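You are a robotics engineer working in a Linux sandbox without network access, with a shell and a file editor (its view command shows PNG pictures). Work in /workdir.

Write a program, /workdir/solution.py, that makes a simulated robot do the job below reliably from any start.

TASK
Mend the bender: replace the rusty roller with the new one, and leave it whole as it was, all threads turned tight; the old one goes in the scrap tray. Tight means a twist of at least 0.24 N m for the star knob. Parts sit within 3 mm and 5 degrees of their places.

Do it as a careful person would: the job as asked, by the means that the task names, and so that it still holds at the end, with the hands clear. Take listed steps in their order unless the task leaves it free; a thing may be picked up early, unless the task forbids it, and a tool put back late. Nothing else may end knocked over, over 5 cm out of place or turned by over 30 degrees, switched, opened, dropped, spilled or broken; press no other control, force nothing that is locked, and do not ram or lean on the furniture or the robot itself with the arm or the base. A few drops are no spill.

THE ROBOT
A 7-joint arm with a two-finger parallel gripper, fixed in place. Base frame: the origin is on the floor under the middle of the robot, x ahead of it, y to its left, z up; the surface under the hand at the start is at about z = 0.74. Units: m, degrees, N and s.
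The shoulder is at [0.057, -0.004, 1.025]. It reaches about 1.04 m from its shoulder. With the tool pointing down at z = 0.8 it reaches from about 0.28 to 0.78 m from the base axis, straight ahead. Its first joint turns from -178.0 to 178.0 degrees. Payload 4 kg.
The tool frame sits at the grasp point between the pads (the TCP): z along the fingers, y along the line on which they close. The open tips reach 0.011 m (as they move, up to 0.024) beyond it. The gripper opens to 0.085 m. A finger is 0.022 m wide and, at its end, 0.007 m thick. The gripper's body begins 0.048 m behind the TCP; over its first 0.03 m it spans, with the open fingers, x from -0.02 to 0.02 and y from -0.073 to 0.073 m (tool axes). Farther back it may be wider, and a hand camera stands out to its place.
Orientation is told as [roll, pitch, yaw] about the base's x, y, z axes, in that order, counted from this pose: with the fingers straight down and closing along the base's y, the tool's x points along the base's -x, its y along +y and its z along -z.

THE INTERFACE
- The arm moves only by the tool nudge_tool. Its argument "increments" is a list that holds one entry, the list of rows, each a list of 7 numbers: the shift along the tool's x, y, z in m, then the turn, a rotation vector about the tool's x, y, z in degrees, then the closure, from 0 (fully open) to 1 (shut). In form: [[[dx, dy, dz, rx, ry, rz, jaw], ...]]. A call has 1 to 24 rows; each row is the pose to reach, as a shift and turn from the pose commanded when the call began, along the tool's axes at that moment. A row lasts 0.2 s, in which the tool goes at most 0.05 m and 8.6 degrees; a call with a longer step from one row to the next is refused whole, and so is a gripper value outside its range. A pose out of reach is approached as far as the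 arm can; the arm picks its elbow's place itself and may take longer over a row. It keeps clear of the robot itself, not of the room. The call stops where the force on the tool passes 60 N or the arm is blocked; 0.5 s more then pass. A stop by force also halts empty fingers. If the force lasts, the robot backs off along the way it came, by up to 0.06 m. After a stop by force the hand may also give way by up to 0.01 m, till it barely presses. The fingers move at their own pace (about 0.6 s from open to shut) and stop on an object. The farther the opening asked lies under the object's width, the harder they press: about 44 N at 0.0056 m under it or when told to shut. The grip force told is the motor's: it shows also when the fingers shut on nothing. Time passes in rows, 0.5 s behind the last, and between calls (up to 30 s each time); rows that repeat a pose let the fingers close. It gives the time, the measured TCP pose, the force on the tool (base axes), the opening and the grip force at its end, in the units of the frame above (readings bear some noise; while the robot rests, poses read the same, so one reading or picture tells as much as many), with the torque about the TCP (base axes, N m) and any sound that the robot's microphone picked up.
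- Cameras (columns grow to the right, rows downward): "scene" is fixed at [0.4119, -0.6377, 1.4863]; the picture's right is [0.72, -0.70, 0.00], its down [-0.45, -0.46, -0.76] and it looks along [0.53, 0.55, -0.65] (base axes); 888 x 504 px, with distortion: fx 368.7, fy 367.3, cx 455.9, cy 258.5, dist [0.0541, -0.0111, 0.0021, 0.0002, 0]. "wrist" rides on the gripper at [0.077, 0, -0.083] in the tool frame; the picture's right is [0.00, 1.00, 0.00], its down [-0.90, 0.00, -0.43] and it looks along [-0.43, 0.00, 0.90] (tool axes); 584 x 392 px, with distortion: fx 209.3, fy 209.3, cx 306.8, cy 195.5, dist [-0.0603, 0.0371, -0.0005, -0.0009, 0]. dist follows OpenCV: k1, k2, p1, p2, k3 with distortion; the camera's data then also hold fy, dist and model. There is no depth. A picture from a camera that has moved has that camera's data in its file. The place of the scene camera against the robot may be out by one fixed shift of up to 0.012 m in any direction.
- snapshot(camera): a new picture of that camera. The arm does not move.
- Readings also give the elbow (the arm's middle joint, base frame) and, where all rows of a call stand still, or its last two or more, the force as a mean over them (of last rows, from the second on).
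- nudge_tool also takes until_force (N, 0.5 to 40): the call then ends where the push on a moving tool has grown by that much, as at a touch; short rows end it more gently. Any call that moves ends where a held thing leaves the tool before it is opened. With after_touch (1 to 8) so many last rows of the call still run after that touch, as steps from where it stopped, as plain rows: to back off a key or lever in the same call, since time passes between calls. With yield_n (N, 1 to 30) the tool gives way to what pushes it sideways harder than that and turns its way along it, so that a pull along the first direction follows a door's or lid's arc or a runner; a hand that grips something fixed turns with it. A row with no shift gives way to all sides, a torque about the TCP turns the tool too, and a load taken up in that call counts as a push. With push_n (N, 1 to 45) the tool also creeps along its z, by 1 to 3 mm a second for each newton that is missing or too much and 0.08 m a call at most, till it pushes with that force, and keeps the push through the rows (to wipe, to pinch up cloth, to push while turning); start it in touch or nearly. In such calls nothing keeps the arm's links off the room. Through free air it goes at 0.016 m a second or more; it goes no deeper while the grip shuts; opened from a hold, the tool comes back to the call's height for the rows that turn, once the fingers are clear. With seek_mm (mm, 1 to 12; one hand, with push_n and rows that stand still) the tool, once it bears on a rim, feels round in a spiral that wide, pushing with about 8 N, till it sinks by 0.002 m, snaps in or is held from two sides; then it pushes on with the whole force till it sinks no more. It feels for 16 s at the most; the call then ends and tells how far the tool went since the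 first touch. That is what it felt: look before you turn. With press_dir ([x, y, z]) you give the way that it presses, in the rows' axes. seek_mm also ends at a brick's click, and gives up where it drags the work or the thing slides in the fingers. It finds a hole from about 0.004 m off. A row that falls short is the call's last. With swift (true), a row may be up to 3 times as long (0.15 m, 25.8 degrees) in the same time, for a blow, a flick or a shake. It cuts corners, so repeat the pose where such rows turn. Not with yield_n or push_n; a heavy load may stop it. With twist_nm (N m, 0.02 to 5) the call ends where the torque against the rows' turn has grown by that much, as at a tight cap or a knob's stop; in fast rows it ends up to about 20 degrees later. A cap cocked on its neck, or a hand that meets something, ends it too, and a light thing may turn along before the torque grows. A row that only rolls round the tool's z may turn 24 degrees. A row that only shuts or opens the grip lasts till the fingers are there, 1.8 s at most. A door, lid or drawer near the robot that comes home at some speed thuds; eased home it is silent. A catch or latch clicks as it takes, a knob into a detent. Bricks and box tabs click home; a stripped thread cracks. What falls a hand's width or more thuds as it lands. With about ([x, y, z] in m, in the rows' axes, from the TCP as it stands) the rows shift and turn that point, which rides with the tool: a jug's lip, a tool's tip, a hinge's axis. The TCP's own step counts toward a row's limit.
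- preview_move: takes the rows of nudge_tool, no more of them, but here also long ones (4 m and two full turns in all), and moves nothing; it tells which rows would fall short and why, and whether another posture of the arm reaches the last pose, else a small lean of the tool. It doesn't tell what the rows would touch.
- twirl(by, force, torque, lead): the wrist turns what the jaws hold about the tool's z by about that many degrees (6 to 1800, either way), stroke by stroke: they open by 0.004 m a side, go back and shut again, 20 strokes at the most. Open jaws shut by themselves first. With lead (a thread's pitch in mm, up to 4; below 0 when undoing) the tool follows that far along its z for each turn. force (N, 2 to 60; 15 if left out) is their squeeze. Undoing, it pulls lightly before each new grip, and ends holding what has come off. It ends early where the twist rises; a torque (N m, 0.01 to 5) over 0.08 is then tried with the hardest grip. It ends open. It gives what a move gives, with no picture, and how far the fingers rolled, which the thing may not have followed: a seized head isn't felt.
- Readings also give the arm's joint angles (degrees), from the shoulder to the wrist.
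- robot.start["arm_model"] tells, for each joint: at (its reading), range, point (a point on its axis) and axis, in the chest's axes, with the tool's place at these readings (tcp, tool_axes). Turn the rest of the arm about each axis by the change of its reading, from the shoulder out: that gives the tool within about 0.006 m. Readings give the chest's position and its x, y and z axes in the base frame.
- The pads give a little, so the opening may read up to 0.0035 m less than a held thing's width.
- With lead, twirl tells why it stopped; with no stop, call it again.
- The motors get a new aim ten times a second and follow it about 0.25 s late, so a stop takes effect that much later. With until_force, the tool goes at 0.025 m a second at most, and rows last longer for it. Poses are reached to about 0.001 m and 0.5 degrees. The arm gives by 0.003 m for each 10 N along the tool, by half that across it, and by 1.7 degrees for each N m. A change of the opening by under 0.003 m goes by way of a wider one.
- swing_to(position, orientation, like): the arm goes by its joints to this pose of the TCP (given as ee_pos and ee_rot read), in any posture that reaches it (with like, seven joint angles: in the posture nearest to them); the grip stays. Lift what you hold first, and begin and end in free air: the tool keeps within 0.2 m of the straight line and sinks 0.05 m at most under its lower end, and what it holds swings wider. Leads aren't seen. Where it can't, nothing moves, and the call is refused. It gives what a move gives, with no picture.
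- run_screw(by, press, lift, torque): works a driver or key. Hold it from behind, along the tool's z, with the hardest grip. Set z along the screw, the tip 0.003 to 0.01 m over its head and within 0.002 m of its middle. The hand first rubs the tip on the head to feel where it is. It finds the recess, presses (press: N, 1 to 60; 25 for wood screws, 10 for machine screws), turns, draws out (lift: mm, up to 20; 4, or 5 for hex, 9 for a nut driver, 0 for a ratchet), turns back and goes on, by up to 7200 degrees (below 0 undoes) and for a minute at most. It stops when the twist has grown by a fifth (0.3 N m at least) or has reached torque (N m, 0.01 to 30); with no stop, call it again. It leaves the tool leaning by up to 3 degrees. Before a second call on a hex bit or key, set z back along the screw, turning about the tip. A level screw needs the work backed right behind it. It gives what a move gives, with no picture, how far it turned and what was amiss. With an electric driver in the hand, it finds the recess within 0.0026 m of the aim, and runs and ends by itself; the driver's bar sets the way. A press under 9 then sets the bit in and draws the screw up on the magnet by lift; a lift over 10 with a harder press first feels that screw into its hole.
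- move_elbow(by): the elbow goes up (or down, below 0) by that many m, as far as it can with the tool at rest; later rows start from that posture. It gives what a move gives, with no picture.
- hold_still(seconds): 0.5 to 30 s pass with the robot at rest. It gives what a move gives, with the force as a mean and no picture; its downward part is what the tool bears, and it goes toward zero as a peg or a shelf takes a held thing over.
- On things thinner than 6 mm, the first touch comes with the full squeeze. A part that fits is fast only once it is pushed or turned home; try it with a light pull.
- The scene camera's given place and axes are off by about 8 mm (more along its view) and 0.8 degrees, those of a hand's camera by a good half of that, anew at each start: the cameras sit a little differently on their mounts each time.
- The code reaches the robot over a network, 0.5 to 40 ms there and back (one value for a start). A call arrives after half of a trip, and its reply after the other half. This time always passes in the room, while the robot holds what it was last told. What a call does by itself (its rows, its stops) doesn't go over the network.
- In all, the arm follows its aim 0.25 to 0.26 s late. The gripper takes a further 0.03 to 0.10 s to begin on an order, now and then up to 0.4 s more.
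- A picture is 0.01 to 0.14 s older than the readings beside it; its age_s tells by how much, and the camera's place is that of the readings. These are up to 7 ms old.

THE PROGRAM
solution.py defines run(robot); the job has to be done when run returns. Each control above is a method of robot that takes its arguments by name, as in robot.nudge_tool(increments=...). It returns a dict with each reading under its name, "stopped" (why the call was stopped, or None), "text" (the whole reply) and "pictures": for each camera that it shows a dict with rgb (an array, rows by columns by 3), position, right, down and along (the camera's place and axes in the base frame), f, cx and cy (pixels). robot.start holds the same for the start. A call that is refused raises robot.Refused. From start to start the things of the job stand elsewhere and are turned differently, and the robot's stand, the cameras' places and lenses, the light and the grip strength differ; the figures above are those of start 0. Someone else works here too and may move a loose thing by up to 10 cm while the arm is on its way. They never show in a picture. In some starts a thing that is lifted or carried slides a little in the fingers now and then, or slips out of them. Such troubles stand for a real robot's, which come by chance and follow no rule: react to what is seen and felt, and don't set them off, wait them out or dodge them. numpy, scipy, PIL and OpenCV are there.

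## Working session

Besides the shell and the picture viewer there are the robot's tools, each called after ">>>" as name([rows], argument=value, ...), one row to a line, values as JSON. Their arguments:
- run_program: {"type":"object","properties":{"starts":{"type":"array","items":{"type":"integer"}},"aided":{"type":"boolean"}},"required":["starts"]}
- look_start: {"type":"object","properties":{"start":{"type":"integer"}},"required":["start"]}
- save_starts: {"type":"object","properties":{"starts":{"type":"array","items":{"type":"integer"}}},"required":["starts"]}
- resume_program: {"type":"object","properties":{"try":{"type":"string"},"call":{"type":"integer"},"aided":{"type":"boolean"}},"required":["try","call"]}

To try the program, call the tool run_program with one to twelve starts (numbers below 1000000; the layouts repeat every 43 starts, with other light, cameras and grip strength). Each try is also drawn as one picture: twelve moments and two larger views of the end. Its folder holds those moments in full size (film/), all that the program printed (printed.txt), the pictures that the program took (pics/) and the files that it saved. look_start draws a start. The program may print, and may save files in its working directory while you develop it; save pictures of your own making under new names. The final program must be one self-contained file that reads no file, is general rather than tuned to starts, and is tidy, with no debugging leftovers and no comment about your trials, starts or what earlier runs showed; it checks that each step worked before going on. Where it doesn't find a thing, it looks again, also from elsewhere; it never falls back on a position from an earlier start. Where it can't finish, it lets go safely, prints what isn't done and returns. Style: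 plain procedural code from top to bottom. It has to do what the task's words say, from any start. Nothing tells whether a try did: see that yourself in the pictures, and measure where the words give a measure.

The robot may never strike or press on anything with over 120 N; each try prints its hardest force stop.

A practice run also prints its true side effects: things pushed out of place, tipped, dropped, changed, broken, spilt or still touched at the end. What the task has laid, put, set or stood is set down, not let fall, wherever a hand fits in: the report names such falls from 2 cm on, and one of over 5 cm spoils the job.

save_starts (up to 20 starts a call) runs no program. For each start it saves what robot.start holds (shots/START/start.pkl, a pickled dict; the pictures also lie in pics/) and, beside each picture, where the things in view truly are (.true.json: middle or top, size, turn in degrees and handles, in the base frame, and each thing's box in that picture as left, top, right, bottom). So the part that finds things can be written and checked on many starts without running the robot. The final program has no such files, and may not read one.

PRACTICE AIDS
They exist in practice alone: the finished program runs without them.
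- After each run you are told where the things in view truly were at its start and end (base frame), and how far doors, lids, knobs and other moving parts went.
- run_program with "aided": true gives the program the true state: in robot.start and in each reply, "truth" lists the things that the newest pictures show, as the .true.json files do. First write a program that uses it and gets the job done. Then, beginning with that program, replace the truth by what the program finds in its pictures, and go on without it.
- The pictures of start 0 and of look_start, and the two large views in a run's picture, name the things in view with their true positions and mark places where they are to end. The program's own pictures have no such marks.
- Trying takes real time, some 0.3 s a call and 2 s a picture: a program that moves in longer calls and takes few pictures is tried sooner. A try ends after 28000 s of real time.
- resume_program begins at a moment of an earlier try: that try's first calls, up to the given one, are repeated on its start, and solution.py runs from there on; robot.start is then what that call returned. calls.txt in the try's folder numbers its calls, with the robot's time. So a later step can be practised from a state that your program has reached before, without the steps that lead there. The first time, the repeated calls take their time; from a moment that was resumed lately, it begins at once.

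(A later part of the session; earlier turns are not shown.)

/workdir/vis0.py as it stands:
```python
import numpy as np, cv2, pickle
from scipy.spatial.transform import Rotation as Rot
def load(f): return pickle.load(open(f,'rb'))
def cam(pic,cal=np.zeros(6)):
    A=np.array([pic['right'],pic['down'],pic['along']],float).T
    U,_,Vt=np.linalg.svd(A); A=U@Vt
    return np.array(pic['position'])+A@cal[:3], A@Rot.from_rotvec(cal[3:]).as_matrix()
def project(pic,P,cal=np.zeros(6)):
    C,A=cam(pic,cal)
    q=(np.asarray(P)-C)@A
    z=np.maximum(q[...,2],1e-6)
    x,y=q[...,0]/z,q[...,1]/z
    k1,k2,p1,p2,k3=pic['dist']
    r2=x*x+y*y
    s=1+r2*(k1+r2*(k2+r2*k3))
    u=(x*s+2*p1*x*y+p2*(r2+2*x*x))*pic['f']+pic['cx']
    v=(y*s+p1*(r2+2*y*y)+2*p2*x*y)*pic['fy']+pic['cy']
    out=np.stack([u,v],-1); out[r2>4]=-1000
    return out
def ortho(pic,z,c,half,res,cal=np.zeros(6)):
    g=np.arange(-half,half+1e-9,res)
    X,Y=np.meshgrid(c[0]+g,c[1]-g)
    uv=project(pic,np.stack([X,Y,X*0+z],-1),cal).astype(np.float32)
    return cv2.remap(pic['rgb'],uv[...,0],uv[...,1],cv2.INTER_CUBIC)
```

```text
truly, at the start (base frame, m): roller middle [0.638, 0.083, 0.776], turned -90.0 degrees; brass collar middle [0.638, 0.083, 0.799], turned -90.0 degrees; roller middle [0.57, 0.226, 0.756], turned -134.0 degrees; brass collar middle [0.638, -0.033, 0.799], turned -90.0 degrees; bridge bar middle [0.638, 0.025, 0.811], turned -90.0 degrees; star knob middle [0.638, 0.083, 0.827], turned -90.0 degrees; star knob middle [0.638, -0.033, 0.827], turned -90.0 degrees; rusty roller middle [0.638, -0.033, 0.776], turned -90.0 degrees; scrap tray top [0.648, -0.305, 0.744], turned -90.0 degrees; scrap tray middle [0.648, -0.305, 0.757], turned -90.0 degrees
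truly, at the end (base frame, m): roller middle [0.638, 0.083, 0.776], turned -90.0 degrees; brass collar middle [0.638, 0.083, 0.799], turned -90.0 degrees; roller middle [0.57, 0.226, 0.756], turned -134.0 degrees; bridge bar middle [0.638, 0.025, 0.811], turned -90.0 degrees; star knob middle [0.638, 0.083, 0.827], turned -90.0 degrees; star knob middle [0.638, -0.033, 0.827], turned -90.0 degrees; rusty roller middle [0.638, -0.033, 0.776], turned -90.0 degrees; scrap tray top [0.648, -0.305, 0.744], turned -90.0 degrees; bender crank middle [0.719, 0.054, 0.823], turned to 0.0 degrees (shut 0.0, open 360.0)
truly, parts that move: bender crank turns from 0 (shut) to 360 (open) degrees: 0 at the start, 0 to 0 on the way, 0 at the end
 t 0.0 p [0.4144, -0.1989, 1.1124] r [0.0, 0.0, 0.0] F [-0.8, -0.1, 0.2] T [-0.01, -0.01, 0.01] w 0.0856 g 0.1 j [25, -145] 
phi 0.0 {'name': 'bridge bar', 'centre': [0.638, 0.025, 0.811], 'size': [0.164, 0.03, 0.008], 'yaw': -90.0, 'tilt': 0, 'foot_top_z': [0.807, 0.815]}
go t 0.8 p [0.4145, -0.199, 1.1] r [0.0, 0.0, 0.0] F [-0.7, 0.2, 0.4] T [-0.01, -0.01, -0.01] w 0.0856 g 0.0 j [25, -145] 
go t 4.5 p [0.6365, 0.1561, 1.1001] r [-0.1, 0.2, 89.8] F [-0.1, 0.39, 0.38] T [-0.01, -0.01, 0.01] w 0.0856 g 0.0 j [2, -105] 
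go t 6.9 p [0.6778, 0.0566, 0.9821] r [0.0, 0.1, 90.0] F [0.24, -0.34, -0.51] T [-0.01, 0.01, -0.02] w 0.0856 g 0.1 j [2, -94] 
go t 10.7 p [0.6463, 0.0242, 0.981] r [0.1, -0.1, 180.0] F [-0.03, 0.13, -0.36] T [0.01, -0.01, 0.01] w 0.0856 g 0.1 j [-18, -10] 
go t 13.1 p [0.5644, 0.125, 1.0995] r [0.1, -0.1, 179.9] F [-0.18, 0.25, 0.17] T [0.01, -0.02, 0.02] w 0.0856 g 0.0 j [-19, -20] 
go t 16.9 p [0.6781, -0.0072, 0.9785] r [-0.2, 0.0, -90.3] F [0.05, 0.01, -0.22] T [0.02, -0.02, 0.02] w 0.0856 g 0.0 j [-36, 78] 
go t 18.9 p [0.6093, -0.0257, 0.9225] r [-0.2, 0.0, -90.3] F [-0.29, 0.01, -0.33] T [-0.01, 0.0, 0.0] w 0.0856 g 0.0 j [-37, 74] 
fix t 20.4 p [0.6087, -0.0276, 0.9189] r [0.3, 0.2, -89.7] F [0.33, -0.22, -0.14] T [0.02, -0.02, 0.02] w 0.0856 g 0.2 j [-37, 75] 
go t 22.4 p [0.639, -0.1099, 0.8989] r [0.3, 0.0, -89.8] F [0.16, -0.44, 0.09] T [0.02, -0.03, 0.02] w 0.0856 g 0.1 j [-36, 83] 
go t 25.0 p [0.6186, -0.3376, 0.9589] r [0.3, 0.0, -89.8] F [-0.48, -0.12, 0.23] T [0.01, 0.0, 0.03] w 0.0856 g 0.0 j [-34, 111] 
go t 29.4 p [0.5371, 0.2225, 0.9784] r [0.3, 0.0, -89.8] F [0.0, 0.03, 0.25] T [0.03, 0.0, 0.02] w 0.0856 g 0.1 j [-40, 47] 
fix t 30.9 p [0.5405, 0.2238, 0.9793] r [-0.1, -0.2, -89.8] F [0.14, 0.03, 0.34] T [-0.01, 0.0, 0.0] w 0.0856 g 0.1 j [-40, 47] 
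go t 32.9 p [0.5698, 0.1489, 0.9596] r [-0.1, -0.2, -89.8] F [0.14, -0.34, -0.18] T [0.01, -0.02, -0.03] w 0.0856 g 0.0 j [-39, 56]

start 48: the program ran to its end; ended at 37 s after 27 calls; force stops 0; side effects: none; picture: runs/014_start48/film.png
truly, at the start (base frame, m): roller middle [0.638, 0.183, 0.776], turned -90.0 degrees; brass collar middle [0.638, 0.183, 0.799], turned -90.0 degrees; roller middle [0.501, 0.351, 0.756], turned 23.0 degrees; brass collar middle [0.638, 0.067, 0.799], turned -90.0 degrees; bridge bar middle [0.638, 0.125, 0.811], turned -90.0 degrees; star knob middle [0.638, 0.183, 0.827], turned -90.0 degrees; star knob middle [0.638, 0.067, 0.827], turned -90.0 degrees; rusty roller middle [0.638, 0.067, 0.776], turned -90.0 degrees; scrap tray top [0.648, -0.205, 0.744], turned -90.0 degrees; scrap tray middle [0.648, -0.205, 0.757], turned -90.0 degrees
truly, at the end (base frame, m): roller middle [0.638, 0.183, 0.776], turned -90.0 degrees; brass collar middle [0.638, 0.183, 0.799], turned -90.0 degrees; roller middle [0.501, 0.351, 0.756], turned 23.0 degrees; brass collar middle [0.638, 0.067, 0.799], turned -90.0 degrees; bridge bar middle [0.638, 0.125, 0.811], turned -90.0 degrees; star knob middle [0.638, 0.183, 0.827], turned -90.0 degrees; star knob middle [0.638, 0.067, 0.827], turned -90.0 degrees; rusty roller middle [0.638, 0.067, 0.776], turned -90.0 degrees; scrap tray top [0.648, -0.205, 0.744], turned -90.0 degrees; bender crank middle [0.719, 0.154, 0.823], turned to 0.0 degrees (shut 0.0, open 360.0)
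truly, parts that move: bender crank turns from 0 (shut) to 360 (open) degrees: 0 at the start, 0 to 0 on the way, 0 at the end
e': 'bridge bar', 'centre': [0.638, 0.125, 0.811], 'size': [0.164, 0.03, 0.008], 'yaw': -90.0, 'tilt': 0, 'foot_top_z': [0.807, 0.815]}
go t 0.9 p [0.4369, -0.1485, 1.0985] r [0.0, 0.0, 0.0] F [-0.3, 0.1, -0.9] T [-0.02, -0.03, 0.0] w 0.0849 g 0.0 j [33, -150] 
go t 4.3 p [0.6345, 0.2493, 1.0996] r [-0.1, 0.0, 88.4] F [-0.9, -0.2, -0.9] T [0.02, 0.01, 0.0] w 0.0849 g 0.0 j [9, -114] 
      {'out of reach, approached as far as the arm can': 'row 12 (row 12: joint 6 at its end (1 is at the shoulder); short by 0.009 m and 2.0 degrees)'}
fix t 5.0 p [0.6341, 0.2505, 1.0993] r [0.0, -0.1, 88.8] F [-0.2, 0.2, -0.5] T [-0.01, -0.04, -0.03] w 0.0849 g 0.0 j [9, -114] 
      {'out of reach, approached as far as the arm can': 'row 1 (row 1: joint 6 at its end (1 is at the shoulder); short by 0.007 m and 1.0 degrees)'}
go t 7.6 p [0.6729, 0.1528, 0.9777] r [0.0, -0.1, 88.9] F [0.0, -0.26, -0.33] T [0.02, 0.0, 0.0] w 0.0849 g 0.0 j [2, -104] 
fix t 9.2 p [0.6767, 0.1567, 0.9808] r [0.0, -0.1, 89.8] F [-0.03, 0.22, 0.15] T [0.01, 0.01, 0.01] w 0.0849 g 0.0 j [2, -104] 
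go t 13.0 p [0.6468, 0.1242, 0.981] r [0.0, 0.1, 179.8] F [0.17, -0.11, 0.05] T [0.01, 0.0, -0.04] w 0.0849 g 0.1 j [-15, -18] 
go t 15.4 p [0.5684, 0.2211, 1.0981] r [0.0, 0.1, 179.8] F [0.01, 0.48, 0.03] T [0.02, 0.0, 0.0] w 0.0849 g 0.0 j [-18, -29] 
fix t 16.9 p [0.5655, 0.2256, 1.1008] r [0.0, 0.1, 179.8] F [-0.03, -0.16, -0.11] T [-0.02, -0.03, 0.04] w 0.0849 g 0.0 j [-18, -30] 
go t 20.8 p [0.6761, 0.095, 0.9824] r [0.3, -0.1, -89.9] F [0.1, 0.12, -0.02] T [0.02, -0.01, 0.02] w 0.0849 g 0.0 j [-32, 70] 
fix t 22.3 p [0.6786, 0.0938, 0.9795] r [-0.2, 0.1, -89.9] F [-0.09, -0.06, 0.0] T [0.0, 0.02, -0.03] w 0.0849 g 0.1 j [-32, 70] 
go t 24.3 p [0.6069, 0.0724, 0.9187] r [-0.2, 0.1, -89.9] F [-0.28, -0.04, -0.2] T [0.01, -0.02, 0.04] w 0.0849 g 0.1 j [-35, 65] 
go t 26.3 p [0.6388, -0.0097, 0.9005] r [-0.2, 0.1, -89.9] F [0.01, -0.18, 0.28] T [0.0, 0.01, -0.03] w 0.0849 g 0.0 j [-34, 74] 
go t 28.9 p [0.6165, -0.2363, 0.9594] r [-0.2, 0.1, -89.9] F [-0.07, -0.42, 0.25] T [-0.02, 0.01, -0.03] w 0.0849 g 0.1 j [-35, 99] 
go t 33.6 p [0.4721, 0.348, 0.9831] r [-0.2, 0.1, -89.9] F [0.13, 0.25, 0.1] T [-0.01, 0.01, -0.04] w 0.0849 g 0.1 j [-37, 34] 
fix t 35.1 p [0.471, 0.3486, 0.9796] r [-0.2, 0.1, -89.9] F [-0.15, -0.02, -0.09] T [0.02, 0.0, -0.02] w 0.0849 g 0.0 j [-36, 34] 
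go t 37.1 p [0.4987, 0.2737, 0.9611] r [-0.2, 0.1, -89.9] F [0.18, -0.32, -0.05] T [0.0, 0.0, 0.01] w 0.0849 g 0.1 j [-38, 40]

start 51: the program ran to its end; ended at 40 s after 29 calls; force stops 0; side effects: none; picture: runs/014_start51/film.png
truly, at the start (base frame, m): roller middle [0.688, 0.133, 0.776], turned -90.0 degrees; brass collar middle [0.688, 0.133, 0.799], turned -90.0 degrees; roller middle [0.659, 0.327, 0.756], turned 82.0 degrees; brass collar middle [0.688, 0.017, 0.799], turned -90.0 degrees; bridge bar middle [0.688, 0.075, 0.811], turned -90.0 degrees; star knob middle [0.688, 0.133, 0.827], turned -90.0 degrees; star knob middle [0.688, 0.017, 0.827], turned -90.0 degrees; rusty roller middle [0.688, 0.017, 0.776], turned -90.0 degrees; scrap tray top [0.698, -0.255, 0.744], turned -90.0 degrees
truly, at the end (base frame, m): roller middle [0.688, 0.133, 0.776], turned -90.0 degrees; brass collar middle [0.688, 0.133, 0.799], turned -90.0 degrees; roller middle [0.659, 0.327, 0.756], turned 82.0 degrees; brass collar middle [0.688, 0.017, 0.799], turned -90.0 degrees; bridge bar middle [0.688, 0.075, 0.811], turned -90.0 degrees; star knob middle [0.688, 0.133, 0.827], turned -90.0 degrees; star knob middle [0.688, 0.017, 0.827], turned -90.0 degrees; rusty roller middle [0.688, 0.017, 0.776], turned -90.0 degrees; scrap tray top [0.698, -0.255, 0.744], turned -90.0 degrees; bender crank middle [0.769, 0.104, 0.823], turned to 0.0 degrees (shut 0.0, open 360.0)
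truly, parts that move: bender crank turns from 0 (shut) to 360 (open) degrees: 0 at the start, 0 to 0 on the way, 0 at the end
626, 0.1732, 1.0985] r [-0.3, -0.1, 82.8] F [0.2, -0.2, -0.8] T [-0.02, 0.02, 0.01] w 0.0849 g 0.1 j [3, -113] 
      {'out of reach, approached as far as the arm can': 'row 13 (row 13: joint 6 at its end (1 is at the shoulder); short by 0.041 m and 7.0 degrees)'}
fix t 4.8 p [0.6633, 0.1737, 1.098] r [-0.3, -0.1, 83.2] F [-0.7, 0.8, -0.4] T [0.01, 0.01, 0.01] w 0.0849 g 0.0 j [3, -112] 
      {'out of reach, approached as far as the arm can': 'row 1 (row 1: joint 6 at its end (1 is at the shoulder); short by 0.02 m and 3.0 degrees)'}
go t 7.4 p [0.6913, 0.0697, 0.9774] r [-0.4, -0.1, 83.2] F [0.09, -0.14, -0.38] T [-0.01, 0.01, 0.0] w 0.0849 g 0.1 j [0, -103] 
fix t 9.2 p [0.7289, 0.1065, 0.9807] r [0.3, 0.0, 89.6] F [0.16, -0.01, 0.15] T [-0.01, -0.01, -0.01] w 0.0849 g 0.0 j [0, -99] 
go t 13.0 p [0.6981, 0.0736, 0.9818] r [0.2, -0.1, 180.0] F [-0.02, 0.08, -0.06] T [-0.01, 0.0, -0.01] w 0.0849 g 0.0 j [-12, -10] 
fix t 14.5 p [0.6964, 0.0752, 0.9799] r [-0.1, 0.2, 179.9] F [0.17, -0.07, -0.22] T [-0.01, 0.02, -0.03] w 0.0849 g 0.0 j [-12, -11] 
go t 16.8 p [0.6154, 0.1765, 1.0974] r [-0.2, 0.0, 179.8] F [-0.21, 0.26, 0.2] T [0.0, -0.02, 0.0] w 0.0849 g 0.2 j [-15, -22] 
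fix t 18.3 p [0.6168, 0.1747, 1.101] r [-0.2, 0.0, 179.8] F [0.0, -0.21, 0.1] T [-0.01, 0.0, -0.01] w 0.0849 g 0.1 j [-15, -22] 
go t 22.1 p [0.7299, 0.0437, 0.984] r [-0.3, 0.0, -90.2] F [0.2, 0.03, -0.24] T [-0.01, 0.03, -0.04] w 0.0849 g 0.1 j [-25, 82] 
fix t 23.6 p [0.7282, 0.0417, 0.9793] r [0.4, -0.1, -89.7] F [0.1, -0.09, -0.21] T [0.01, -0.03, -0.01] w 0.0849 g 0.1 j [-25, 81] 
go t 25.7 p [0.6591, 0.0211, 0.9207] r [0.4, -0.1, -89.7] F [-0.36, 0.08, -0.28] T [0.02, -0.04, -0.01] w 0.0849 g 0.2 j [-29, 75] 
go t 27.6 p [0.6875, -0.0608, 0.8986] r [0.4, -0.1, -89.7] F [0.24, -0.14, -0.14] T [0.01, 0.01, -0.01] w 0.0849 g 0.1 j [-28, 84] 
go t 30.2 p [0.6683, -0.2875, 0.9577] r [0.4, -0.1, -89.7] F [-0.09, -0.48, 0.27] T [-0.02, -0.03, 0.0] w 0.0849 g 0.0 j [-27, 109] 
go t 34.8 p [0.6254, 0.3222, 0.9767] r [0.4, -0.1, -89.7] F [-0.04, 0.58, 0.09] T [0.0, 0.01, 0.01] w 0.0849 g 0.1 j [-26, 53] 
fix t 36.3 p [0.6288, 0.325, 0.9806] r [-0.3, 0.1, -89.7] F [-0.12, -0.38, 0.13] T [0.01, 0.02, -0.02] w 0.0849 g 0.0 j [-26, 54] 
go t 38.2 p [0.6602, 0.2525, 0.9583] r [-0.2, 0.1, -90.1] F [-0.02, -0.2, -0.15] T [-0.03, 0.01, 0.02] w 0.0849 g 0.0 j [-26, 59] 
fix t 39.7 p [0.6582, 0.249, 0.9615] r [-0.2, 0.1, -90.1] F [0.17, -0.19, 0.25] T [-0.03, 0.0, -0.05] w 0.0849 g 0.0 j [-26, 59]

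start 57: the program ran to its end; ended at 37 s after 25 calls; force stops 0; side effects: none; picture: runs/014_start57/film.png
truly, at the start (base frame, m): roller middle [0.638, -0.017, 0.776], turned -90.0 degrees; brass collar middle [0.638, -0.017, 0.799], turned -90.0 degrees; roller middle [0.731, 0.122, 0.756], turned -33.0 degrees; brass collar middle [0.638, -0.133, 0.799], turned -90.0 degrees; bridge bar middle [0.638, -0.075, 0.811], turned -90.0 degrees; star knob middle [0.638, -0.017, 0.827], turned -90.0 degrees; star knob middle [0.638, -0.133, 0.827], turned -90.0 degrees; rusty roller middle [0.638, -0.133, 0.776], turned -90.0 degrees; scrap tray top [0.648, -0.405, 0.744], turned -90.0 degrees; bender crank middle [0.719, -0.046, 0.823], turned to 0.0 degrees (shut 0.0, open 360.0)
truly, at the end (base frame, m): roller middle [0.638, -0.017, 0.776], turned -90.0 degrees; brass collar middle [0.638, -0.017, 0.799], turned -90.0 degrees; roller middle [0.731, 0.122, 0.756], turned -33.0 degrees; bridge bar middle [0.638, -0.075, 0.811], turned -90.0 degrees; star knob middle [0.638, -0.017, 0.827], turned -90.0 degrees; star knob middle [0.638, -0.133, 0.827], turned -90.0 degrees; rusty roller middle [0.638, -0.133, 0.776], turned -90.0 degrees; scrap tray top [0.648, -0.405, 0.744], turned -90.0 degrees; bender crank middle [0.719, -0.046, 0.823], turned to 0.0 degrees (shut 0.0, open 360.0)
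truly, parts that move: bender crank turns from 0 (shut) to 360 (open) degrees: 0 at the start, 0 to 0 on the way, 0 at the end
 t 0.0 p [0.4547, 0.0686, 1.0816] r [0.0, 0.0, 0.0] F [1.2, 0.3, 0.5] T [0.0, -0.02, -0.02] w 0.0852 g 0.1 j [-64, 150] 
phi 0.0 {'name': 'bridge bar', 'centre': [0.638, -0.075, 0.811], 'size': [0.164, 0.03, 0.008], 'yaw': -90.0, 'tilt': 0, 'foot_top_z': [0.807, 0.815]}
go t 0.8 p [0.4555, 0.0691, 1.1003] r [0.0, -0.1, 0.0] F [0.3, 0.6, -0.7] T [-0.01, -0.02, -0.02] w 0.0852 g 0.0 j [-65, 150] 
go t 5.3 p [0.5621, 0.0622, 1.1004] r [-0.2, -0.1, -158.9] F [-0.7, 0.3, -0.7] T [0.0, 0.01, -0.01] w 0.0852 g 0.1 j [-21, 7] 
go t 9.4 p [0.6375, 0.0575, 1.1009] r [0.0, -0.1, 90.2] F [0.18, -0.02, 0.12] T [0.01, 0.01, -0.01] w 0.0852 g 0.1 j [2, -95] 
go t 11.8 p [0.6777, -0.0438, 0.9794] r [0.0, -0.1, 90.2] F [0.11, -0.19, -0.64] T [-0.01, 0.02, 0.04] w 0.0852 g 0.1 j [3, -84] 
go t 15.6 p [0.6449, -0.075, 0.9798] r [0.2, 0.0, 180.0] F [-0.04, -0.26, 0.08] T [0.01, 0.04, 0.01] w 0.0852 g 0.1 j [-17, 0] 
go t 17.9 p [0.5655, 0.0264, 1.0999] r [0.0, 0.0, 179.9] F [-0.46, 0.25, 0.2] T [-0.01, 0.02, 0.0] w 0.0852 g 0.0 j [-19, -9] 
go t 21.7 p [0.6774, -0.1064, 0.9807] r [-0.1, -0.2, -89.9] F [0.04, 0.12, -0.06] T [-0.02, 0.04, 0.01] w 0.0852 g 0.0 j [-34, 88] 
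go t 23.6 p [0.6075, -0.1261, 0.9193] r [-0.1, -0.2, -89.9] F [0.18, -0.06, -0.46] T [0.0, 0.01, 0.01] w 0.0852 g 0.0 j [-37, 84] 
go t 25.6 p [0.6374, -0.2094, 0.8996] r [-0.1, -0.2, -89.9] F [0.45, -0.31, 0.05] T [-0.01, -0.01, 0.01] w 0.0852 g 0.0 j [-35, 94] 
go t 27.8 p [0.6189, -0.4163, 0.9533] r [0.3, 0.0, -90.0] F [0.2, 0.1, -0.5] T [-0.03, 0.05, 0.01] w 0.0852 g 0.0 j [-30, 126] 
      {'out of reach, approached as far as the arm can': 'row 6 (row 6: joint 4 at its end (1 is at the shoulder); short by 0.022 m and 0.0 degrees)'}
fix t 28.5 p [0.6184, -0.4196, 0.9542] r [0.6, -0.4, -90.0] F [0.1, -0.1, -0.2] T [0.01, 0.0, 0.0] w 0.0852 g 0.1 j [-31, 126] 
      {'out of reach, approached as far as the arm can': 'row 1 (row 1: joint 4 at its end (1 is at the shoulder); short by 0.019 m and 0.0 degrees)'}
go t 33.3 p [0.7006, 0.1384, 0.973] r [0.6, -0.4, -90.0] F [0.49, 0.28, 0.32] T [-0.02, 0.0, 0.0] w 0.0852 g 0.1 j [-30, 69] 
fix t 34.8 p [0.7004, 0.1206, 0.9796] r [0.1, 0.2, -89.9] F [0.22, -0.18, 0.27] T [0.01, 0.0, 0.03] w 0.0852 g 0.0 j [-31, 71] 
go t 36.8 p [0.7296, 0.0452, 0.9591] r [0.1, 0.2, -89.9] F [-0.06, -0.23, -0.16] T [0.02, 0.0, -0.04] w 0.0852 g 0.1 j [-30, 79]

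start 66: the program ran to its end; ended at 43 s after 29 calls; force stops 0; side effects: none; picture: runs/014_start66/film.png
truly, at the start (base frame, m): roller middle [0.638, 0.183, 0.776], turned -90.0 degrees; brass collar middle [0.638, 0.183, 0.799], turned -90.0 degrees; roller middle [0.6, 0.313, 0.756], turned -6.0 degrees; brass collar middle [0.638, 0.067, 0.799], turned -90.0 degrees; bridge bar middle [0.638, 0.125, 0.811], turned -90.0 degrees; star knob middle [0.638, 0.183, 0.827], turned -90.0 degrees; star knob middle [0.638, 0.067, 0.827], turned -90.0 degrees; rusty roller middle [0.638, 0.067, 0.776], turned -90.0 degrees; scrap tray top [0.648, -0.205, 0.744], turned -90.0 degrees; bender crank middle [0.719, 0.154, 0.823], turned to 0.0 degrees (shut 0.0, open 360.0)
truly, at the end (base frame, m): roller middle [0.638, 0.183, 0.776], turned -90.0 degrees; roller middle [0.6, 0.313, 0.756], turned -6.0 degrees; brass collar middle [0.638, 0.067, 0.799], turned -90.0 degrees; bridge bar middle [0.638, 0.125, 0.811], turned -90.0 degrees; star knob middle [0.638, 0.183, 0.827], turned -90.0 degrees; star knob middle [0.638, 0.067, 0.827], turned -90.0 degrees; rusty roller middle [0.638, 0.067, 0.776], turned -90.0 degrees; scrap tray top [0.648, -0.205, 0.744], turned -90.0 degrees; bender crank middle [0.719, 0.154, 0.823], turned to 0.0 degrees (shut 0.0, open 360.0)
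truly, parts that move: bender crank turns from 0 (shut) to 360 (open) degrees: 0 at the start, 0 to 0 on the way, 0 at the end
j [-9, 135] 
go t 5.7 p [0.5292, 0.2703, 1.1002] r [0.0, 0.0, -159.0] F [-0.4, 0.0, 0.6] T [-0.08, 0.02, 0.01] w 0.0851 g 0.0 j [23, -1] 
go t 9.8 p [0.6302, 0.2579, 1.0996] r [-0.2, -0.1, 97.2] F [0.2, -0.3, -0.4] T [-0.02, 0.01, 0.03] w 0.0851 g 0.0 j [2, -107] 
      {'out of reach, approached as far as the arm can': 'row 14 (row 14: joint 6 at its end (1 is at the shoulder); short by 0.007 m and 7.0 degrees)'}
fix t 10.5 p [0.6323, 0.2574, 1.0991] r [-0.2, -0.1, 95.7] F [1.3, 0.4, -0.6] T [0.03, 0.01, 0.03] w 0.0851 g 0.0 j [2, -108] 
      {'out of reach, approached as far as the arm can': 'row 1 (row 1: joint 6 at its end (1 is at the shoulder); short by 0.007 m and 5.0 degrees)'}
go t 13.0 p [0.6828, 0.1626, 0.9802] r [-0.2, -0.1, 95.8] F [0.01, -0.2, -0.2] T [0.0, 0.02, 0.01] w 0.0851 g 0.0 j [0, -99] 
fix t 14.5 p [0.6781, 0.1571, 0.9792] r [-0.1, 0.0, 90.0] F [0.0, 0.12, -0.42] T [0.0, 0.0, 0.01] w 0.0851 g 0.1 j [1, -104] 
go t 18.2 p [0.6448, 0.1244, 0.98] r [0.1, 0.1, 179.8] F [0.16, -0.13, -0.34] T [0.02, 0.03, 0.01] w 0.0851 g 0.1 j [-19, -20] 
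go t 20.6 p [0.5635, 0.2222, 1.0996] r [0.1, 0.1, 179.8] F [-0.25, 0.13, 0.45] T [-0.03, 0.03, 0.0] w 0.0851 g 0.0 j [-19, -30] 
fix t 22.1 p [0.5665, 0.2256, 1.0996] r [0.1, 0.1, 179.8] F [0.08, -0.05, 0.22] T [0.02, -0.03, 0.01] w 0.0851 g 0.1 j [-19, -30] 
go t 25.9 p [0.6807, 0.0959, 0.9787] r [0.1, 0.3, -90.1] F [0.22, 0.03, -0.08] T [-0.01, 0.02, -0.02] w 0.0851 g 0.0 j [-36, 69] 
fix t 27.4 p [0.6778, 0.0922, 0.9797] r [-0.3, -0.1, -89.6] F [-0.15, -0.11, 0.12] T [0.0, 0.02, -0.02] w 0.0851 g 0.0 j [-36, 70] 
go t 29.4 p [0.6092, 0.072, 0.9216] r [-0.3, -0.1, -89.6] F [0.07, 0.04, -0.22] T [0.02, -0.02, 0.01] w 0.0851 g 0.0 j [-37, 65] 
go t 31.3 p [0.6366, -0.0106, 0.9007] r [-0.2, -0.2, -89.9] F [0.01, -0.23, 0.17] T [0.0, 0.0, 0.01] w 0.0851 g 0.1 j [-35, 73] 
go t 33.9 p [0.6187, -0.2376, 0.963] r [-0.2, -0.2, -90.0] F [-0.37, -0.34, 0.2] T [0.02, 0.0, 0.03] w 0.0851 g 0.1 j [-36, 99] 
fix t 35.4 p [0.6175, -0.2375, 0.9598] r [-0.2, -0.2, -90.0] F [0.11, 0.12, -0.02] T [0.02, 0.0, 0.0] w 0.0851 g 0.0 j [-36, 98] 
go t 39.5 p [0.5678, 0.3113, 0.9775] r [0.1, 0.1, -90.0] F [0.28, 0.34, 0.28] T [0.03, 0.01, -0.03] w 0.0851 g 0.1 j [-36, 44] 
fix t 41.1 p [0.5705, 0.3105, 0.9799] r [0.1, 0.1, -90.0] F [0.03, 0.04, 0.0] T [-0.01, 0.0, 0.0] w 0.0851 g 0.0 j [-36, 45] 
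go t 43.0 p [0.5996, 0.2345, 0.9603] r [0.1, 0.1, -90.0] F [0.04, -0.23, -0.3] T [-0.01, -0.01, 0.03] w 0.0851 g 0.0 j [-35, 52]

start 75: the program ran to its end; ended at 30 s after 22 calls; force stops 0; side effects: none; picture: runs/014_start75/film.png
truly, at the start (base frame, m): roller middle [0.638, 0.083, 0.776], turned -90.0 degrees; brass collar middle [0.638, 0.083, 0.799], turned -90.0 degrees; roller middle [0.469, 0.231, 0.756], turned 134.0 degrees; brass collar middle [0.638, -0.033, 0.799], turned -90.0 degrees; bridge bar middle [0.638, 0.025, 0.811], turned -90.0 degrees; star knob middle [0.638, 0.083, 0.827], turned -90.0 degrees; star knob middle [0.638, -0.033, 0.827], turned -90.0 degrees; rusty roller middle [0.638, -0.033, 0.776], turned -90.0 degrees; scrap tray top [0.648, -0.305, 0.744], turned -90.0 degrees; scrap tray middle [0.648, -0.305, 0.757], turned -90.0 degrees
truly, at the end (base frame, m): roller middle [0.638, 0.083, 0.776], turned -90.0 degrees; brass collar middle [0.638, 0.083, 0.799], turned -90.0 degrees; roller middle [0.469, 0.231, 0.756], turned 134.0 degrees; bridge bar middle [0.638, 0.025, 0.811], turned -90.0 degrees; star knob middle [0.638, 0.083, 0.827], turned -90.0 degrees; star knob middle [0.638, -0.033, 0.827], turned -90.0 degrees; rusty roller middle [0.638, -0.033, 0.776], turned -90.0 degrees; scrap tray top [0.648, -0.305, 0.744], turned -90.0 degrees; bender crank middle [0.719, 0.054, 0.823], turned to 0.0 degrees (shut 0.0, open 360.0)
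truly, parts that move: bender crank turns from 0 (shut) to 360 (open) degrees: 0 at the start, 0 to 0 on the way, 0 at the end
 t 0.0 p [0.4284, -0.334, 1.0615] r [-0.1, 0.0, 0.1] F [-1.0, -0.3, -0.6] T [0.02, -0.01, 0.03] w 0.0852 g 0.2 j [23, -130] 
phi 0.0 {'name': 'bridge bar', 'centre': [0.638, 0.025, 0.811], 'size': [0.164, 0.03, 0.008], 'yaw': -90.0, 'tilt': 0, 'foot_top_z': [0.807, 0.815]}
go t 0.8 p [0.429, -0.335, 1.1002] r [-0.2, 0.0, 0.0] F [-0.1, -1.3, 0.5] T [-0.01, 0.0, 0.01] w 0.0852 g 0.1 j [23, -130] 
go t 4.9 p [0.6369, 0.1571, 1.0993] r [0.1, -0.1, 89.9] F [0.16, 0.22, 0.27] T [-0.03, 0.0, 0.0] w 0.0852 g 0.1 j [-1, -106] 
go t 7.4 p [0.6765, 0.0569, 0.9801] r [0.1, 0.0, 89.9] F [0.37, -0.34, -0.44] T [-0.01, -0.03, 0.01] w 0.0852 g 0.0 j [-1, -96] 
go t 11.2 p [0.6464, 0.0252, 0.98] r [0.1, 0.0, -179.9] F [0.02, 0.09, -0.03] T [0.01, -0.01, -0.01] w 0.0852 g 0.1 j [-21, -11] 
go t 13.6 p [0.5663, 0.1242, 1.0992] r [0.1, 0.0, -180.0] F [-0.06, 0.24, 0.2] T [-0.01, 0.01, 0.02] w 0.0852 g 0.1 j [-22, -21] 
go t 17.4 p [0.6783, -0.0081, 0.9801] r [-0.1, 0.0, -90.1] F [0.33, 0.02, -0.1] T [-0.01, -0.02, 0.01] w 0.0852 g 0.1 j [-38, 77] 
go t 19.4 p [0.6072, -0.0282, 0.9215] r [-0.1, 0.0, -90.1] F [-0.38, 0.06, -0.29] T [-0.05, -0.05, 0.01] w 0.0852 g 0.0 j [-41, 72] 
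go t 21.4 p [0.6379, -0.1102, 0.9] r [-0.1, 0.0, -90.1] F [0.37, -0.38, -0.32] T [-0.02, 0.01, 0.03] w 0.0852 g 0.1 j [-39, 82] 
go t 24.0 p [0.6183, -0.3366, 0.9602] r [-0.1, 0.0, -90.1] F [0.1, -0.25, 0.29] T [-0.01, 0.0, 0.02] w 0.0852 g 0.2 j [-39, 109] 
go t 28.4 p [0.4387, 0.2293, 0.9806] r [-0.1, 0.0, -90.0] F [0.08, 0.57, 0.33] T [0.01, 0.01, 0.01] w 0.0852 g 0.1 j [-46, 39] 
go t 30.4 p [0.4702, 0.1534, 0.9607] r [-0.1, 0.0, -90.1] F [0.55, 0.02, 0.05] T [0.04, 0.0, 0.0] w 0.0852 g 0.1 j [-45, 49]
```

```bash
ls /workdir/runs
```

```text
002_start1
005_start1
006_start1
007_start1
008_start1
009_start1
010_start1
011_start1
012_start1
013_start40
014_start0
014_start12
014_start20
014_start3
014_start40
014_start45
014_start48
014_start51
014_start57
014_start66
014_start7
014_start75
```

```bash
cd /workdir && cat > kin.py <<'EOF'
import pickle,json,numpy as np
for s in range(43):
    st=pickle.load(open(f'shots/{s}/start.pkl','rb'))
    th=json.load(open(f'shots/{s}/pics/000_scene.true.json'))['things']+json.load(open(f'shots/{s}/pics/000_wrist.true.json'))['things']
    tray=[t['top'] for t in th if t['name']=='scrap tray' and 'top' in t]
    new=[t['centre'] for t in th if t['name']=='roller' and t['centre'][2]<0.765]
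    m=st['arm_model']
    sh=np.array(st['chest position'])
    f=lambda l:(l[0][:2],round(float(np.hypot(*l[0][:2])),3)) if l else None
    print(s,[round(j) for j in st['joint angles']],st['chest position'],f(tray),f(new))
print(json.dumps(pickle.load(open(f'shots/0/start.pkl','rb'))['arm_model']))
print(json.dumps(pickle.load(open(f'shots/7/start.pkl','rb'))['arm_model']))
EOF
python3 kin.py
```

```text
0 [-38, 14, 6, 81, -2, 86, -135] [0.0, 0.0, 1.0248] ([0.698, -0.305], 0.762) ([0.58, 0.256], 0.634)
1 [34, 26, -8, 69, 3, 85, 139] [0.0001, -0.0, 1.025] ([0.648, -0.305], 0.716) ([0.44, 0.086], 0.448)
2 [-45, 36, -89, 82, 36, 96, 141] [-0.0001, -0.0001, 1.0248] ([0.648, -0.305], 0.716) ([0.57, 0.226], 0.613)
3 [51, 14, 2, 78, -1, 87, 131] [0.0001, 0.0001, 1.0248] ([0.648, -0.255], 0.696) ([0.628, 0.269], 0.683)
4 [9, 18, 35, 86, -10, 80, -153] [0.0001, -0.0001, 1.0247] ([0.648, -0.255], 0.696) ([0.541, 0.397], 0.671)
5 [123, -44, 79, 90, 44, 97, 138] [-0.0001, -0.0001, 1.0249] ([0.648, -0.205], 0.68) ([0.501, 0.351], 0.612)
6 [14, 16, 33, 87, -8, 80, -160] [0.0, 0.0001, 1.0249] ([0.648, -0.305], 0.716) ([0.528, 0.133], 0.544)
7 [121, -43, 81, 90, 42, 96, 142] [-0.0001, -0.0001, 1.0247] ([0.698, -0.255], 0.743) ([0.668, 0.453], 0.807)
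8 [-20, 24, -60, 91, 21, 78, 137] [-0.0, 0.0, 1.0249] ([0.698, -0.255], 0.743) ([0.659, 0.327], 0.736)
9 [10, 7, 32, 90, -4, 84, -159] [-0.0001, -0.0, 1.0249] ([0.648, -0.205], 0.68) ([0.59, 0.313], 0.668)
10 [-49, 12, 2, 86, 0, 81, -129] [0.0002, 0.0, 1.0247] ([0.648, -0.305], 0.716) ([0.687, 0.212], 0.719)
11 [6, 18, -33, 84, 10, 81, 141] [-0.0, 0.0001, 1.0247] ([0.648, -0.355], 0.739) ([0.672, 0.234], 0.712)
12 [6, 18, -31, 78, 9, 86, 143] [-0.0001, -0.0001, 1.0247] ([0.648, -0.405], 0.764) ([0.461, -0.064], 0.465)
13 [4, 14, 32, 92, -8, 76, -151] [-0.0, 0.0002, 1.0248] ([0.698, -0.255], 0.743) ([0.537, 0.093], 0.545)
14 [4, 12, 20, 81, -4, 88, -165] [-0.0, 0.0, 1.0249] ([0.648, -0.405], 0.764) ([0.731, 0.122], 0.741)
15 [127, -43, 79, 87, 42, 100, 137] [0.0, 0.0002, 1.0249] ([0.648, -0.205], 0.68) ([0.648, 0.311], 0.719)
16 [0, 16, -33, 87, 9, 80, 146] [-0.0001, -0.0001, 1.0247] ([0.648, -0.205], 0.68) ([0.505, 0.187], 0.539)
17 [-30, 25, -71, 80, 24, 91, 141] [0.0001, -0.0, 1.0249] ([0.698, -0.255], 0.743) ([0.684, 0.271], 0.736)
18 [-19, 23, -62, 86, 20, 84, 137] [0.0, 0.0001, 1.0247] ([0.698, -0.255], 0.743) ([0.737, 0.397], 0.837)
19 [-2, 27, 36, 77, -16, 81, -144] [-0.0, 0.0, 1.0249] ([0.698, -0.255], 0.743) ([0.762, 0.273], 0.809)
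20 [3, 12, 18, 85, -4, 83, -164] [0.0, -0.0, 1.0248] ([0.648, -0.255], 0.696) ([0.469, 0.136], 0.488)
21 [118, -38, 78, 94, 37, 94, 139] [-0.0001, -0.0, 1.0249] ([0.648, -0.355], 0.739) ([0.691, 0.159], 0.709)
22 [15, 29, -26, 77, 12, 77, 139] [0.0, 0.0, 1.0249] ([0.648, -0.305], 0.716) ([0.469, -0.091], 0.478)
23 [-15, 13, 27, 78, -6, 90, -139] [-0.0, -0.0001, 1.0248] ([0.648, -0.205], 0.68) ([0.6, 0.313], 0.677)
24 [-28, 24, 22, 66, -9, 92, -131] [0.0, 0.0001, 1.0247] ([0.648, -0.205], 0.68) ([0.515, 0.159], 0.539)
25 [-25, 26, 22, 70, -10, 86, -134] [0.0001, -0.0001, 1.0248] ([0.648, -0.305], 0.716) ([0.549, 0.115], 0.561)
26 [-28, 21, 15, 85, -6, 75, -136] [-0.0001, 0.0001, 1.0246] ([0.648, -0.405], 0.764) ([0.552, 0.084], 0.558)
27 [3, 13, 24, 90, -5, 78, -159] [0.0, -0.0001, 1.0247] ([0.648, -0.355], 0.739) ([0.545, 0.125], 0.559)
28 [12, 23, 48, 86, -17, 78, -143] [0.0, -0.0002, 1.0249] ([0.698, -0.405], 0.807) ([0.716, 0.119], 0.726)
29 [-37, 25, -64, 91, 23, 79, 151] [-0.0001, -0.0001, 1.0249] ([0.648, -0.205], 0.68) ([0.409, 0.225], 0.467)
30 [-6, 28, -43, 66, 18, 93, 148] [-0.0002, 0.0, 1.0247] ([0.698, -0.255], 0.743) ([0.509, 0.141], 0.528)
31 [3, 15, -30, 83, 8, 84, 147] [0.0, 0.0001, 1.025] ([0.698, -0.255], 0.743) ([0.564, 0.254], 0.619)
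32 [122, -43, 78, 85, 43, 102, 142] [0.0002, 0.0, 1.0249] ([0.648, -0.305], 0.716) ([0.469, 0.231], 0.523)
33 [60, 17, -1, 88, 0, 75, 119] [-0.0, 0.0, 1.0247] ([0.648, -0.205], 0.68) ([0.683, 0.338], 0.762)
34 [66, 16, 3, 77, -1, 88, 117] [-0.0001, -0.0, 1.0247] ([0.648, -0.105], 0.656) ([0.526, 0.414], 0.669)
35 [5, 12, 20, 83, -4, 86, -165] [0.0, -0.0003, 1.0247] ([0.648, -0.405], 0.764) ([0.68, 0.169], 0.701)
36 [4, 12, 20, 82, -4, 87, -164] [0.0001, -0.0, 1.0248] ([0.698, -0.255], 0.743) ([0.719, 0.251], 0.762)
37 [14, 14, 34, 93, -8, 75, -158] [0.0001, 0.0002, 1.0248] ([0.698, -0.255], 0.743) ([0.522, -0.016], 0.522)
38 [-44, 34, -87, 80, 34, 96, 142] [-0.0, -0.0, 1.0248] ([0.698, -0.355], 0.783) ([0.711, 0.334], 0.786)
39 [-16, 10, 24, 87, -4, 83, -139] [0.0, -0.0002, 1.025] ([0.698, -0.355], 0.783) ([0.716, 0.23], 0.752)
40 [-90, 20, 1, 81, 0, 79, -89] [-0.0001, 0.0001, 1.0247] ([0.172, -0.745], 0.765) ([0.625, -0.463], 0.778)
41 [-37, 25, -71, 86, 24, 86, 146] [-0.0002, -0.0001, 1.0249] ([0.648, -0.205], 0.68) ([0.504, 0.201], 0.543)
42 [40, 14, 0, 75, 0, 91, 139] [0.0001, 0.0, 1.0249] ([0.698, -0.305], 0.762) ([0.696, 0.278], 0.749)
{"at": [-38.16, 13.5, 6.46, 81.12, -1.52, 85.45, -135.43], "range": [[-175.0, 175.0], [-126.0, 126.0], [-175.0, 175.0], [2.0, 145.0], [-175.0, 175.0], [-117.0, 117.0], [-175.0, 175.0]], "point": [[0.06, 0.0, -0.1284], [0.0567, -0.0042, 0.0], [0.0913, -0.0396, 0.2046], [0.1344, -0.0654, 0.409], [0.2869, -0.2066, 0.3923], [0.3623, -0.2806, 0.384], [0.3624, -0.2805, 0.2165]], "axis": [[0.0, 0.0, 1.0], [0.6179, 0.7863, 0.0], [-0.1835, 0.1442, -0.9724], [0.7, 0.7136, -0.0263], [-0.7102, 0.6996, 0.079], [0.7018, 0.7124, 0.0001], [-0.0003, 0.0001, 1.0]], "slides": [false, false, false, false, false, false, false], "tcp": [0.3625, -0.2805, 0.0745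], "tool_axes": [[-1.0, 0.0, -0.0003], [0.0, 1.0, -0.0001], [0.0003, -0.0001, -1.0]]}
{"at": [121.33, -42.84, 80.74, 89.87, 42.52, 96.3, 141.87], "range": [[-175.0, 175.0], [-126.0, 126.0], [-175.0, 175.0], [2.0, 145.0], [-175.0, 175.0], [-117.0, 117.0], [-175.0, 175.0]], "point": [[0.06, 0.0, -0.1284], [0.0646, 0.0028, 0.0], [0.1444, -0.1161, 0.1543], [0.2155, -0.2349, 0.3128], [0.3753, -0.1038, 0.3402], [0.4581, -0.0387, 0.352], [0.4583, -0.0386, 0.1845]], "axis": [[0.0, 0.0, 1.0], [-0.8542, -0.52, 0.0], [-0.3536, 0.5808, -0.7333], [-0.5137, 0.5345, 0.6711], [-0.7825, -0.6126, -0.111], [-0.6164, 0.7875, -0.0008], [-0.0016, -0.0002, 1.0]], "slides": [false, false, false, false, false, false, false], "tcp": [0.4585, -0.0385, 0.0425], "tool_axes": [[-1.0, 0.0014, -0.0016], [0.0014, 1.0, 0.0002], [0.0016, 0.0002, -1.0]]}
```

```bash
cd /workdir && python3 - <<'EOF'
import cv2,numpy as np
ims=[]
for s in [0,3,7,12,20,40]:
    im=cv2.imread(f'runs/014_start{s}/c4.png')[20:240,200:420]
    ims.append(cv2.resize(im,None,fx=2.8,fy=2.8,interpolation=cv2.INTER_CUBIC))
cv2.imwrite('v/g.png',np.vstack([np.hstack(ims[:3]),np.hstack(ims[3:])]))
EOF
```

```text
(no output)
```

View /workdir/v/g.png

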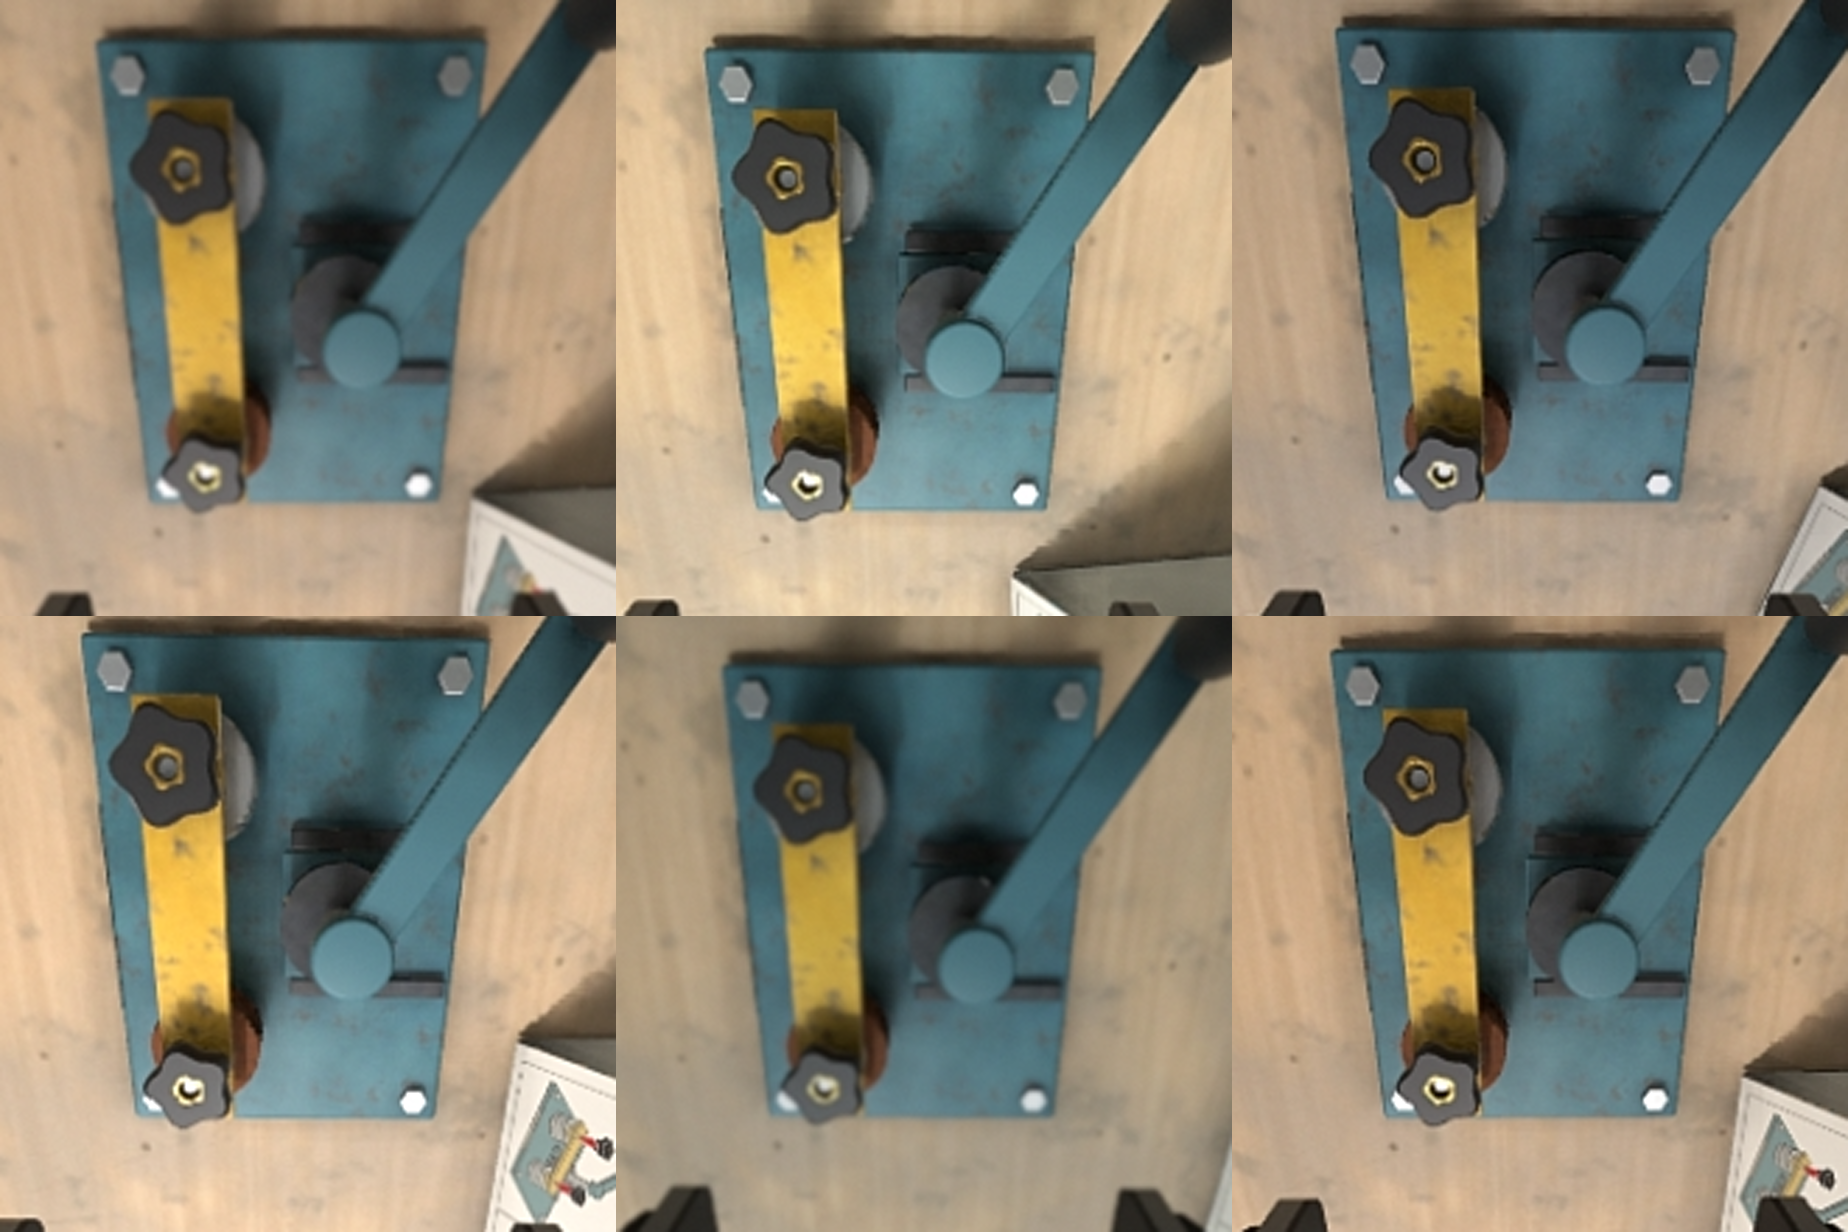

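```bash
cd /workdir && cat > colst.py <<'EOF'
from vis0 import *
import glob,json
np.set_printoptions(precision=2,suppress=True,linewidth=200)
def col(pic,P):
    uv=project(pic,np.array(P,float)); h,w=pic['rgb'].shape[:2]
    ok=(uv[:,0]>0)&(uv[:,0]<w-1)&(uv[:,1]>0)&(uv[:,1]<h-1)
    if not ok.any(): return np.zeros(3)
    return np.median(pic['rgb'][uv[ok,1].astype(int),uv[ok,0].astype(int)],0)
for s in [0,3,7,12,20,40,45,48,51,57,66,75]:
    d=load(f'runs/014_start{s}/c4.pkl'); b=[t for t in d['truth'] if t['name']=='bridge bar'][0]
    M=Rot.from_euler('z',b['yaw']+90,degrees=True).as_matrix(); c=np.array(b['centre'])*[1,1,0]
    W=lambda L:[c+M@q for q in L]
    tab=W([(u,v,.74) for u in(-.08,-.1,-.12) for v in np.linspace(-.1,.1,9)])
    pl=W([(u,v,.752) for u in(-.04,.04,.11) for v in np.linspace(-.09,.09,9)])
    bar=W([(0,v,.815) for v in np.linspace(-.02,.02,9)])
    out=[]
    for n in ['c1','c2','c4','c5','scene']:
        p=load(f'runs/014_start{s}/{n}.pkl')['pic']; t=col(p,tab); out.append(f'{t[0]:3.0f} {t[1]/t[0]:.2f} {t[2]/t[0]:.2f}')
    p=d['pic']
    print(s,' | '.join(out),'plate',col(p,pl),'bar',col(p,bar))
EOF
python3 colst.py
```

```text
0 193 0.84 0.68 | 192 0.84 0.68 | 204 0.83 0.68 | 206 0.84 0.69 | 165 0.85 0.66 plate [ 73. 103. 111.] bar [223. 175.  74.]
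3 227 0.87 0.70 | 238 0.87 0.70 | 228 0.86 0.70 | 226 0.86 0.69 | 210 0.86 0.68 plate [ 84. 122. 131.] bar [244. 201.  87.]
7 184 0.86 0.71 | 200 0.85 0.71 | 185 0.85 0.72 | 190 0.86 0.71 | 201 0.87 0.71 plate [ 69. 102. 111.] bar [207. 168.  74.]
12 209 0.85 0.68 | 206 0.84 0.69 | 232 0.84 0.69 | 223 0.85 0.70 | 189 0.85 0.70 plate [ 85. 116. 120.] bar [252. 199.  87.]
20 186 0.88 0.73 | 200 0.88 0.72 | 176 0.89 0.73 | 187 0.89 0.73 | 191 0.85 0.70 plate [ 64.  97. 106.] bar [196. 162.  69.]
40 187 0.83 0.66 | 199 0.83 0.67 | 200 0.83 0.67 | 186 0.83 0.66 | 148 0.85 0.68 plate [ 74. 102. 108.] bar [220. 170.  71.]
45 190 0.87 0.72 | 192 0.87 0.71 | 187 0.86 0.71 | 193 0.88 0.73 | 201 0.83 0.67 plate [ 71.  98. 109.] bar [207. 168.  70.]
48 233 0.85 0.70 | 231 0.85 0.70 | 219 0.85 0.71 | 209 0.85 0.71 | 198 0.87 0.74 plate [ 84. 119. 129.] bar [240. 193.  85.]
51 182 0.86 0.70 | 185 0.86 0.70 | 186 0.86 0.70 | 176 0.86 0.70 | 206 0.81 0.65 plate [ 66. 100. 109.] bar [208. 167.  72.]
57 193 0.82 0.62 | 216 0.82 0.62 | 198 0.83 0.63 | 185 0.83 0.62 | 196 0.81 0.63 plate [ 76. 102. 103.] bar [222. 172.  66.]
66 186 0.85 0.71 | 201 0.86 0.71 | 210 0.86 0.71 | 210 0.85 0.71 | 199 0.83 0.68 plate [ 81. 110. 121.] bar [231. 186.  81.]
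75 224 0.88 0.71 | 239 0.87 0.71 | 220 0.88 0.71 | 226 0.88 0.72 | 234 0.84 0.65 plate [ 85. 120. 129.] bar [242. 203.  83.]
```

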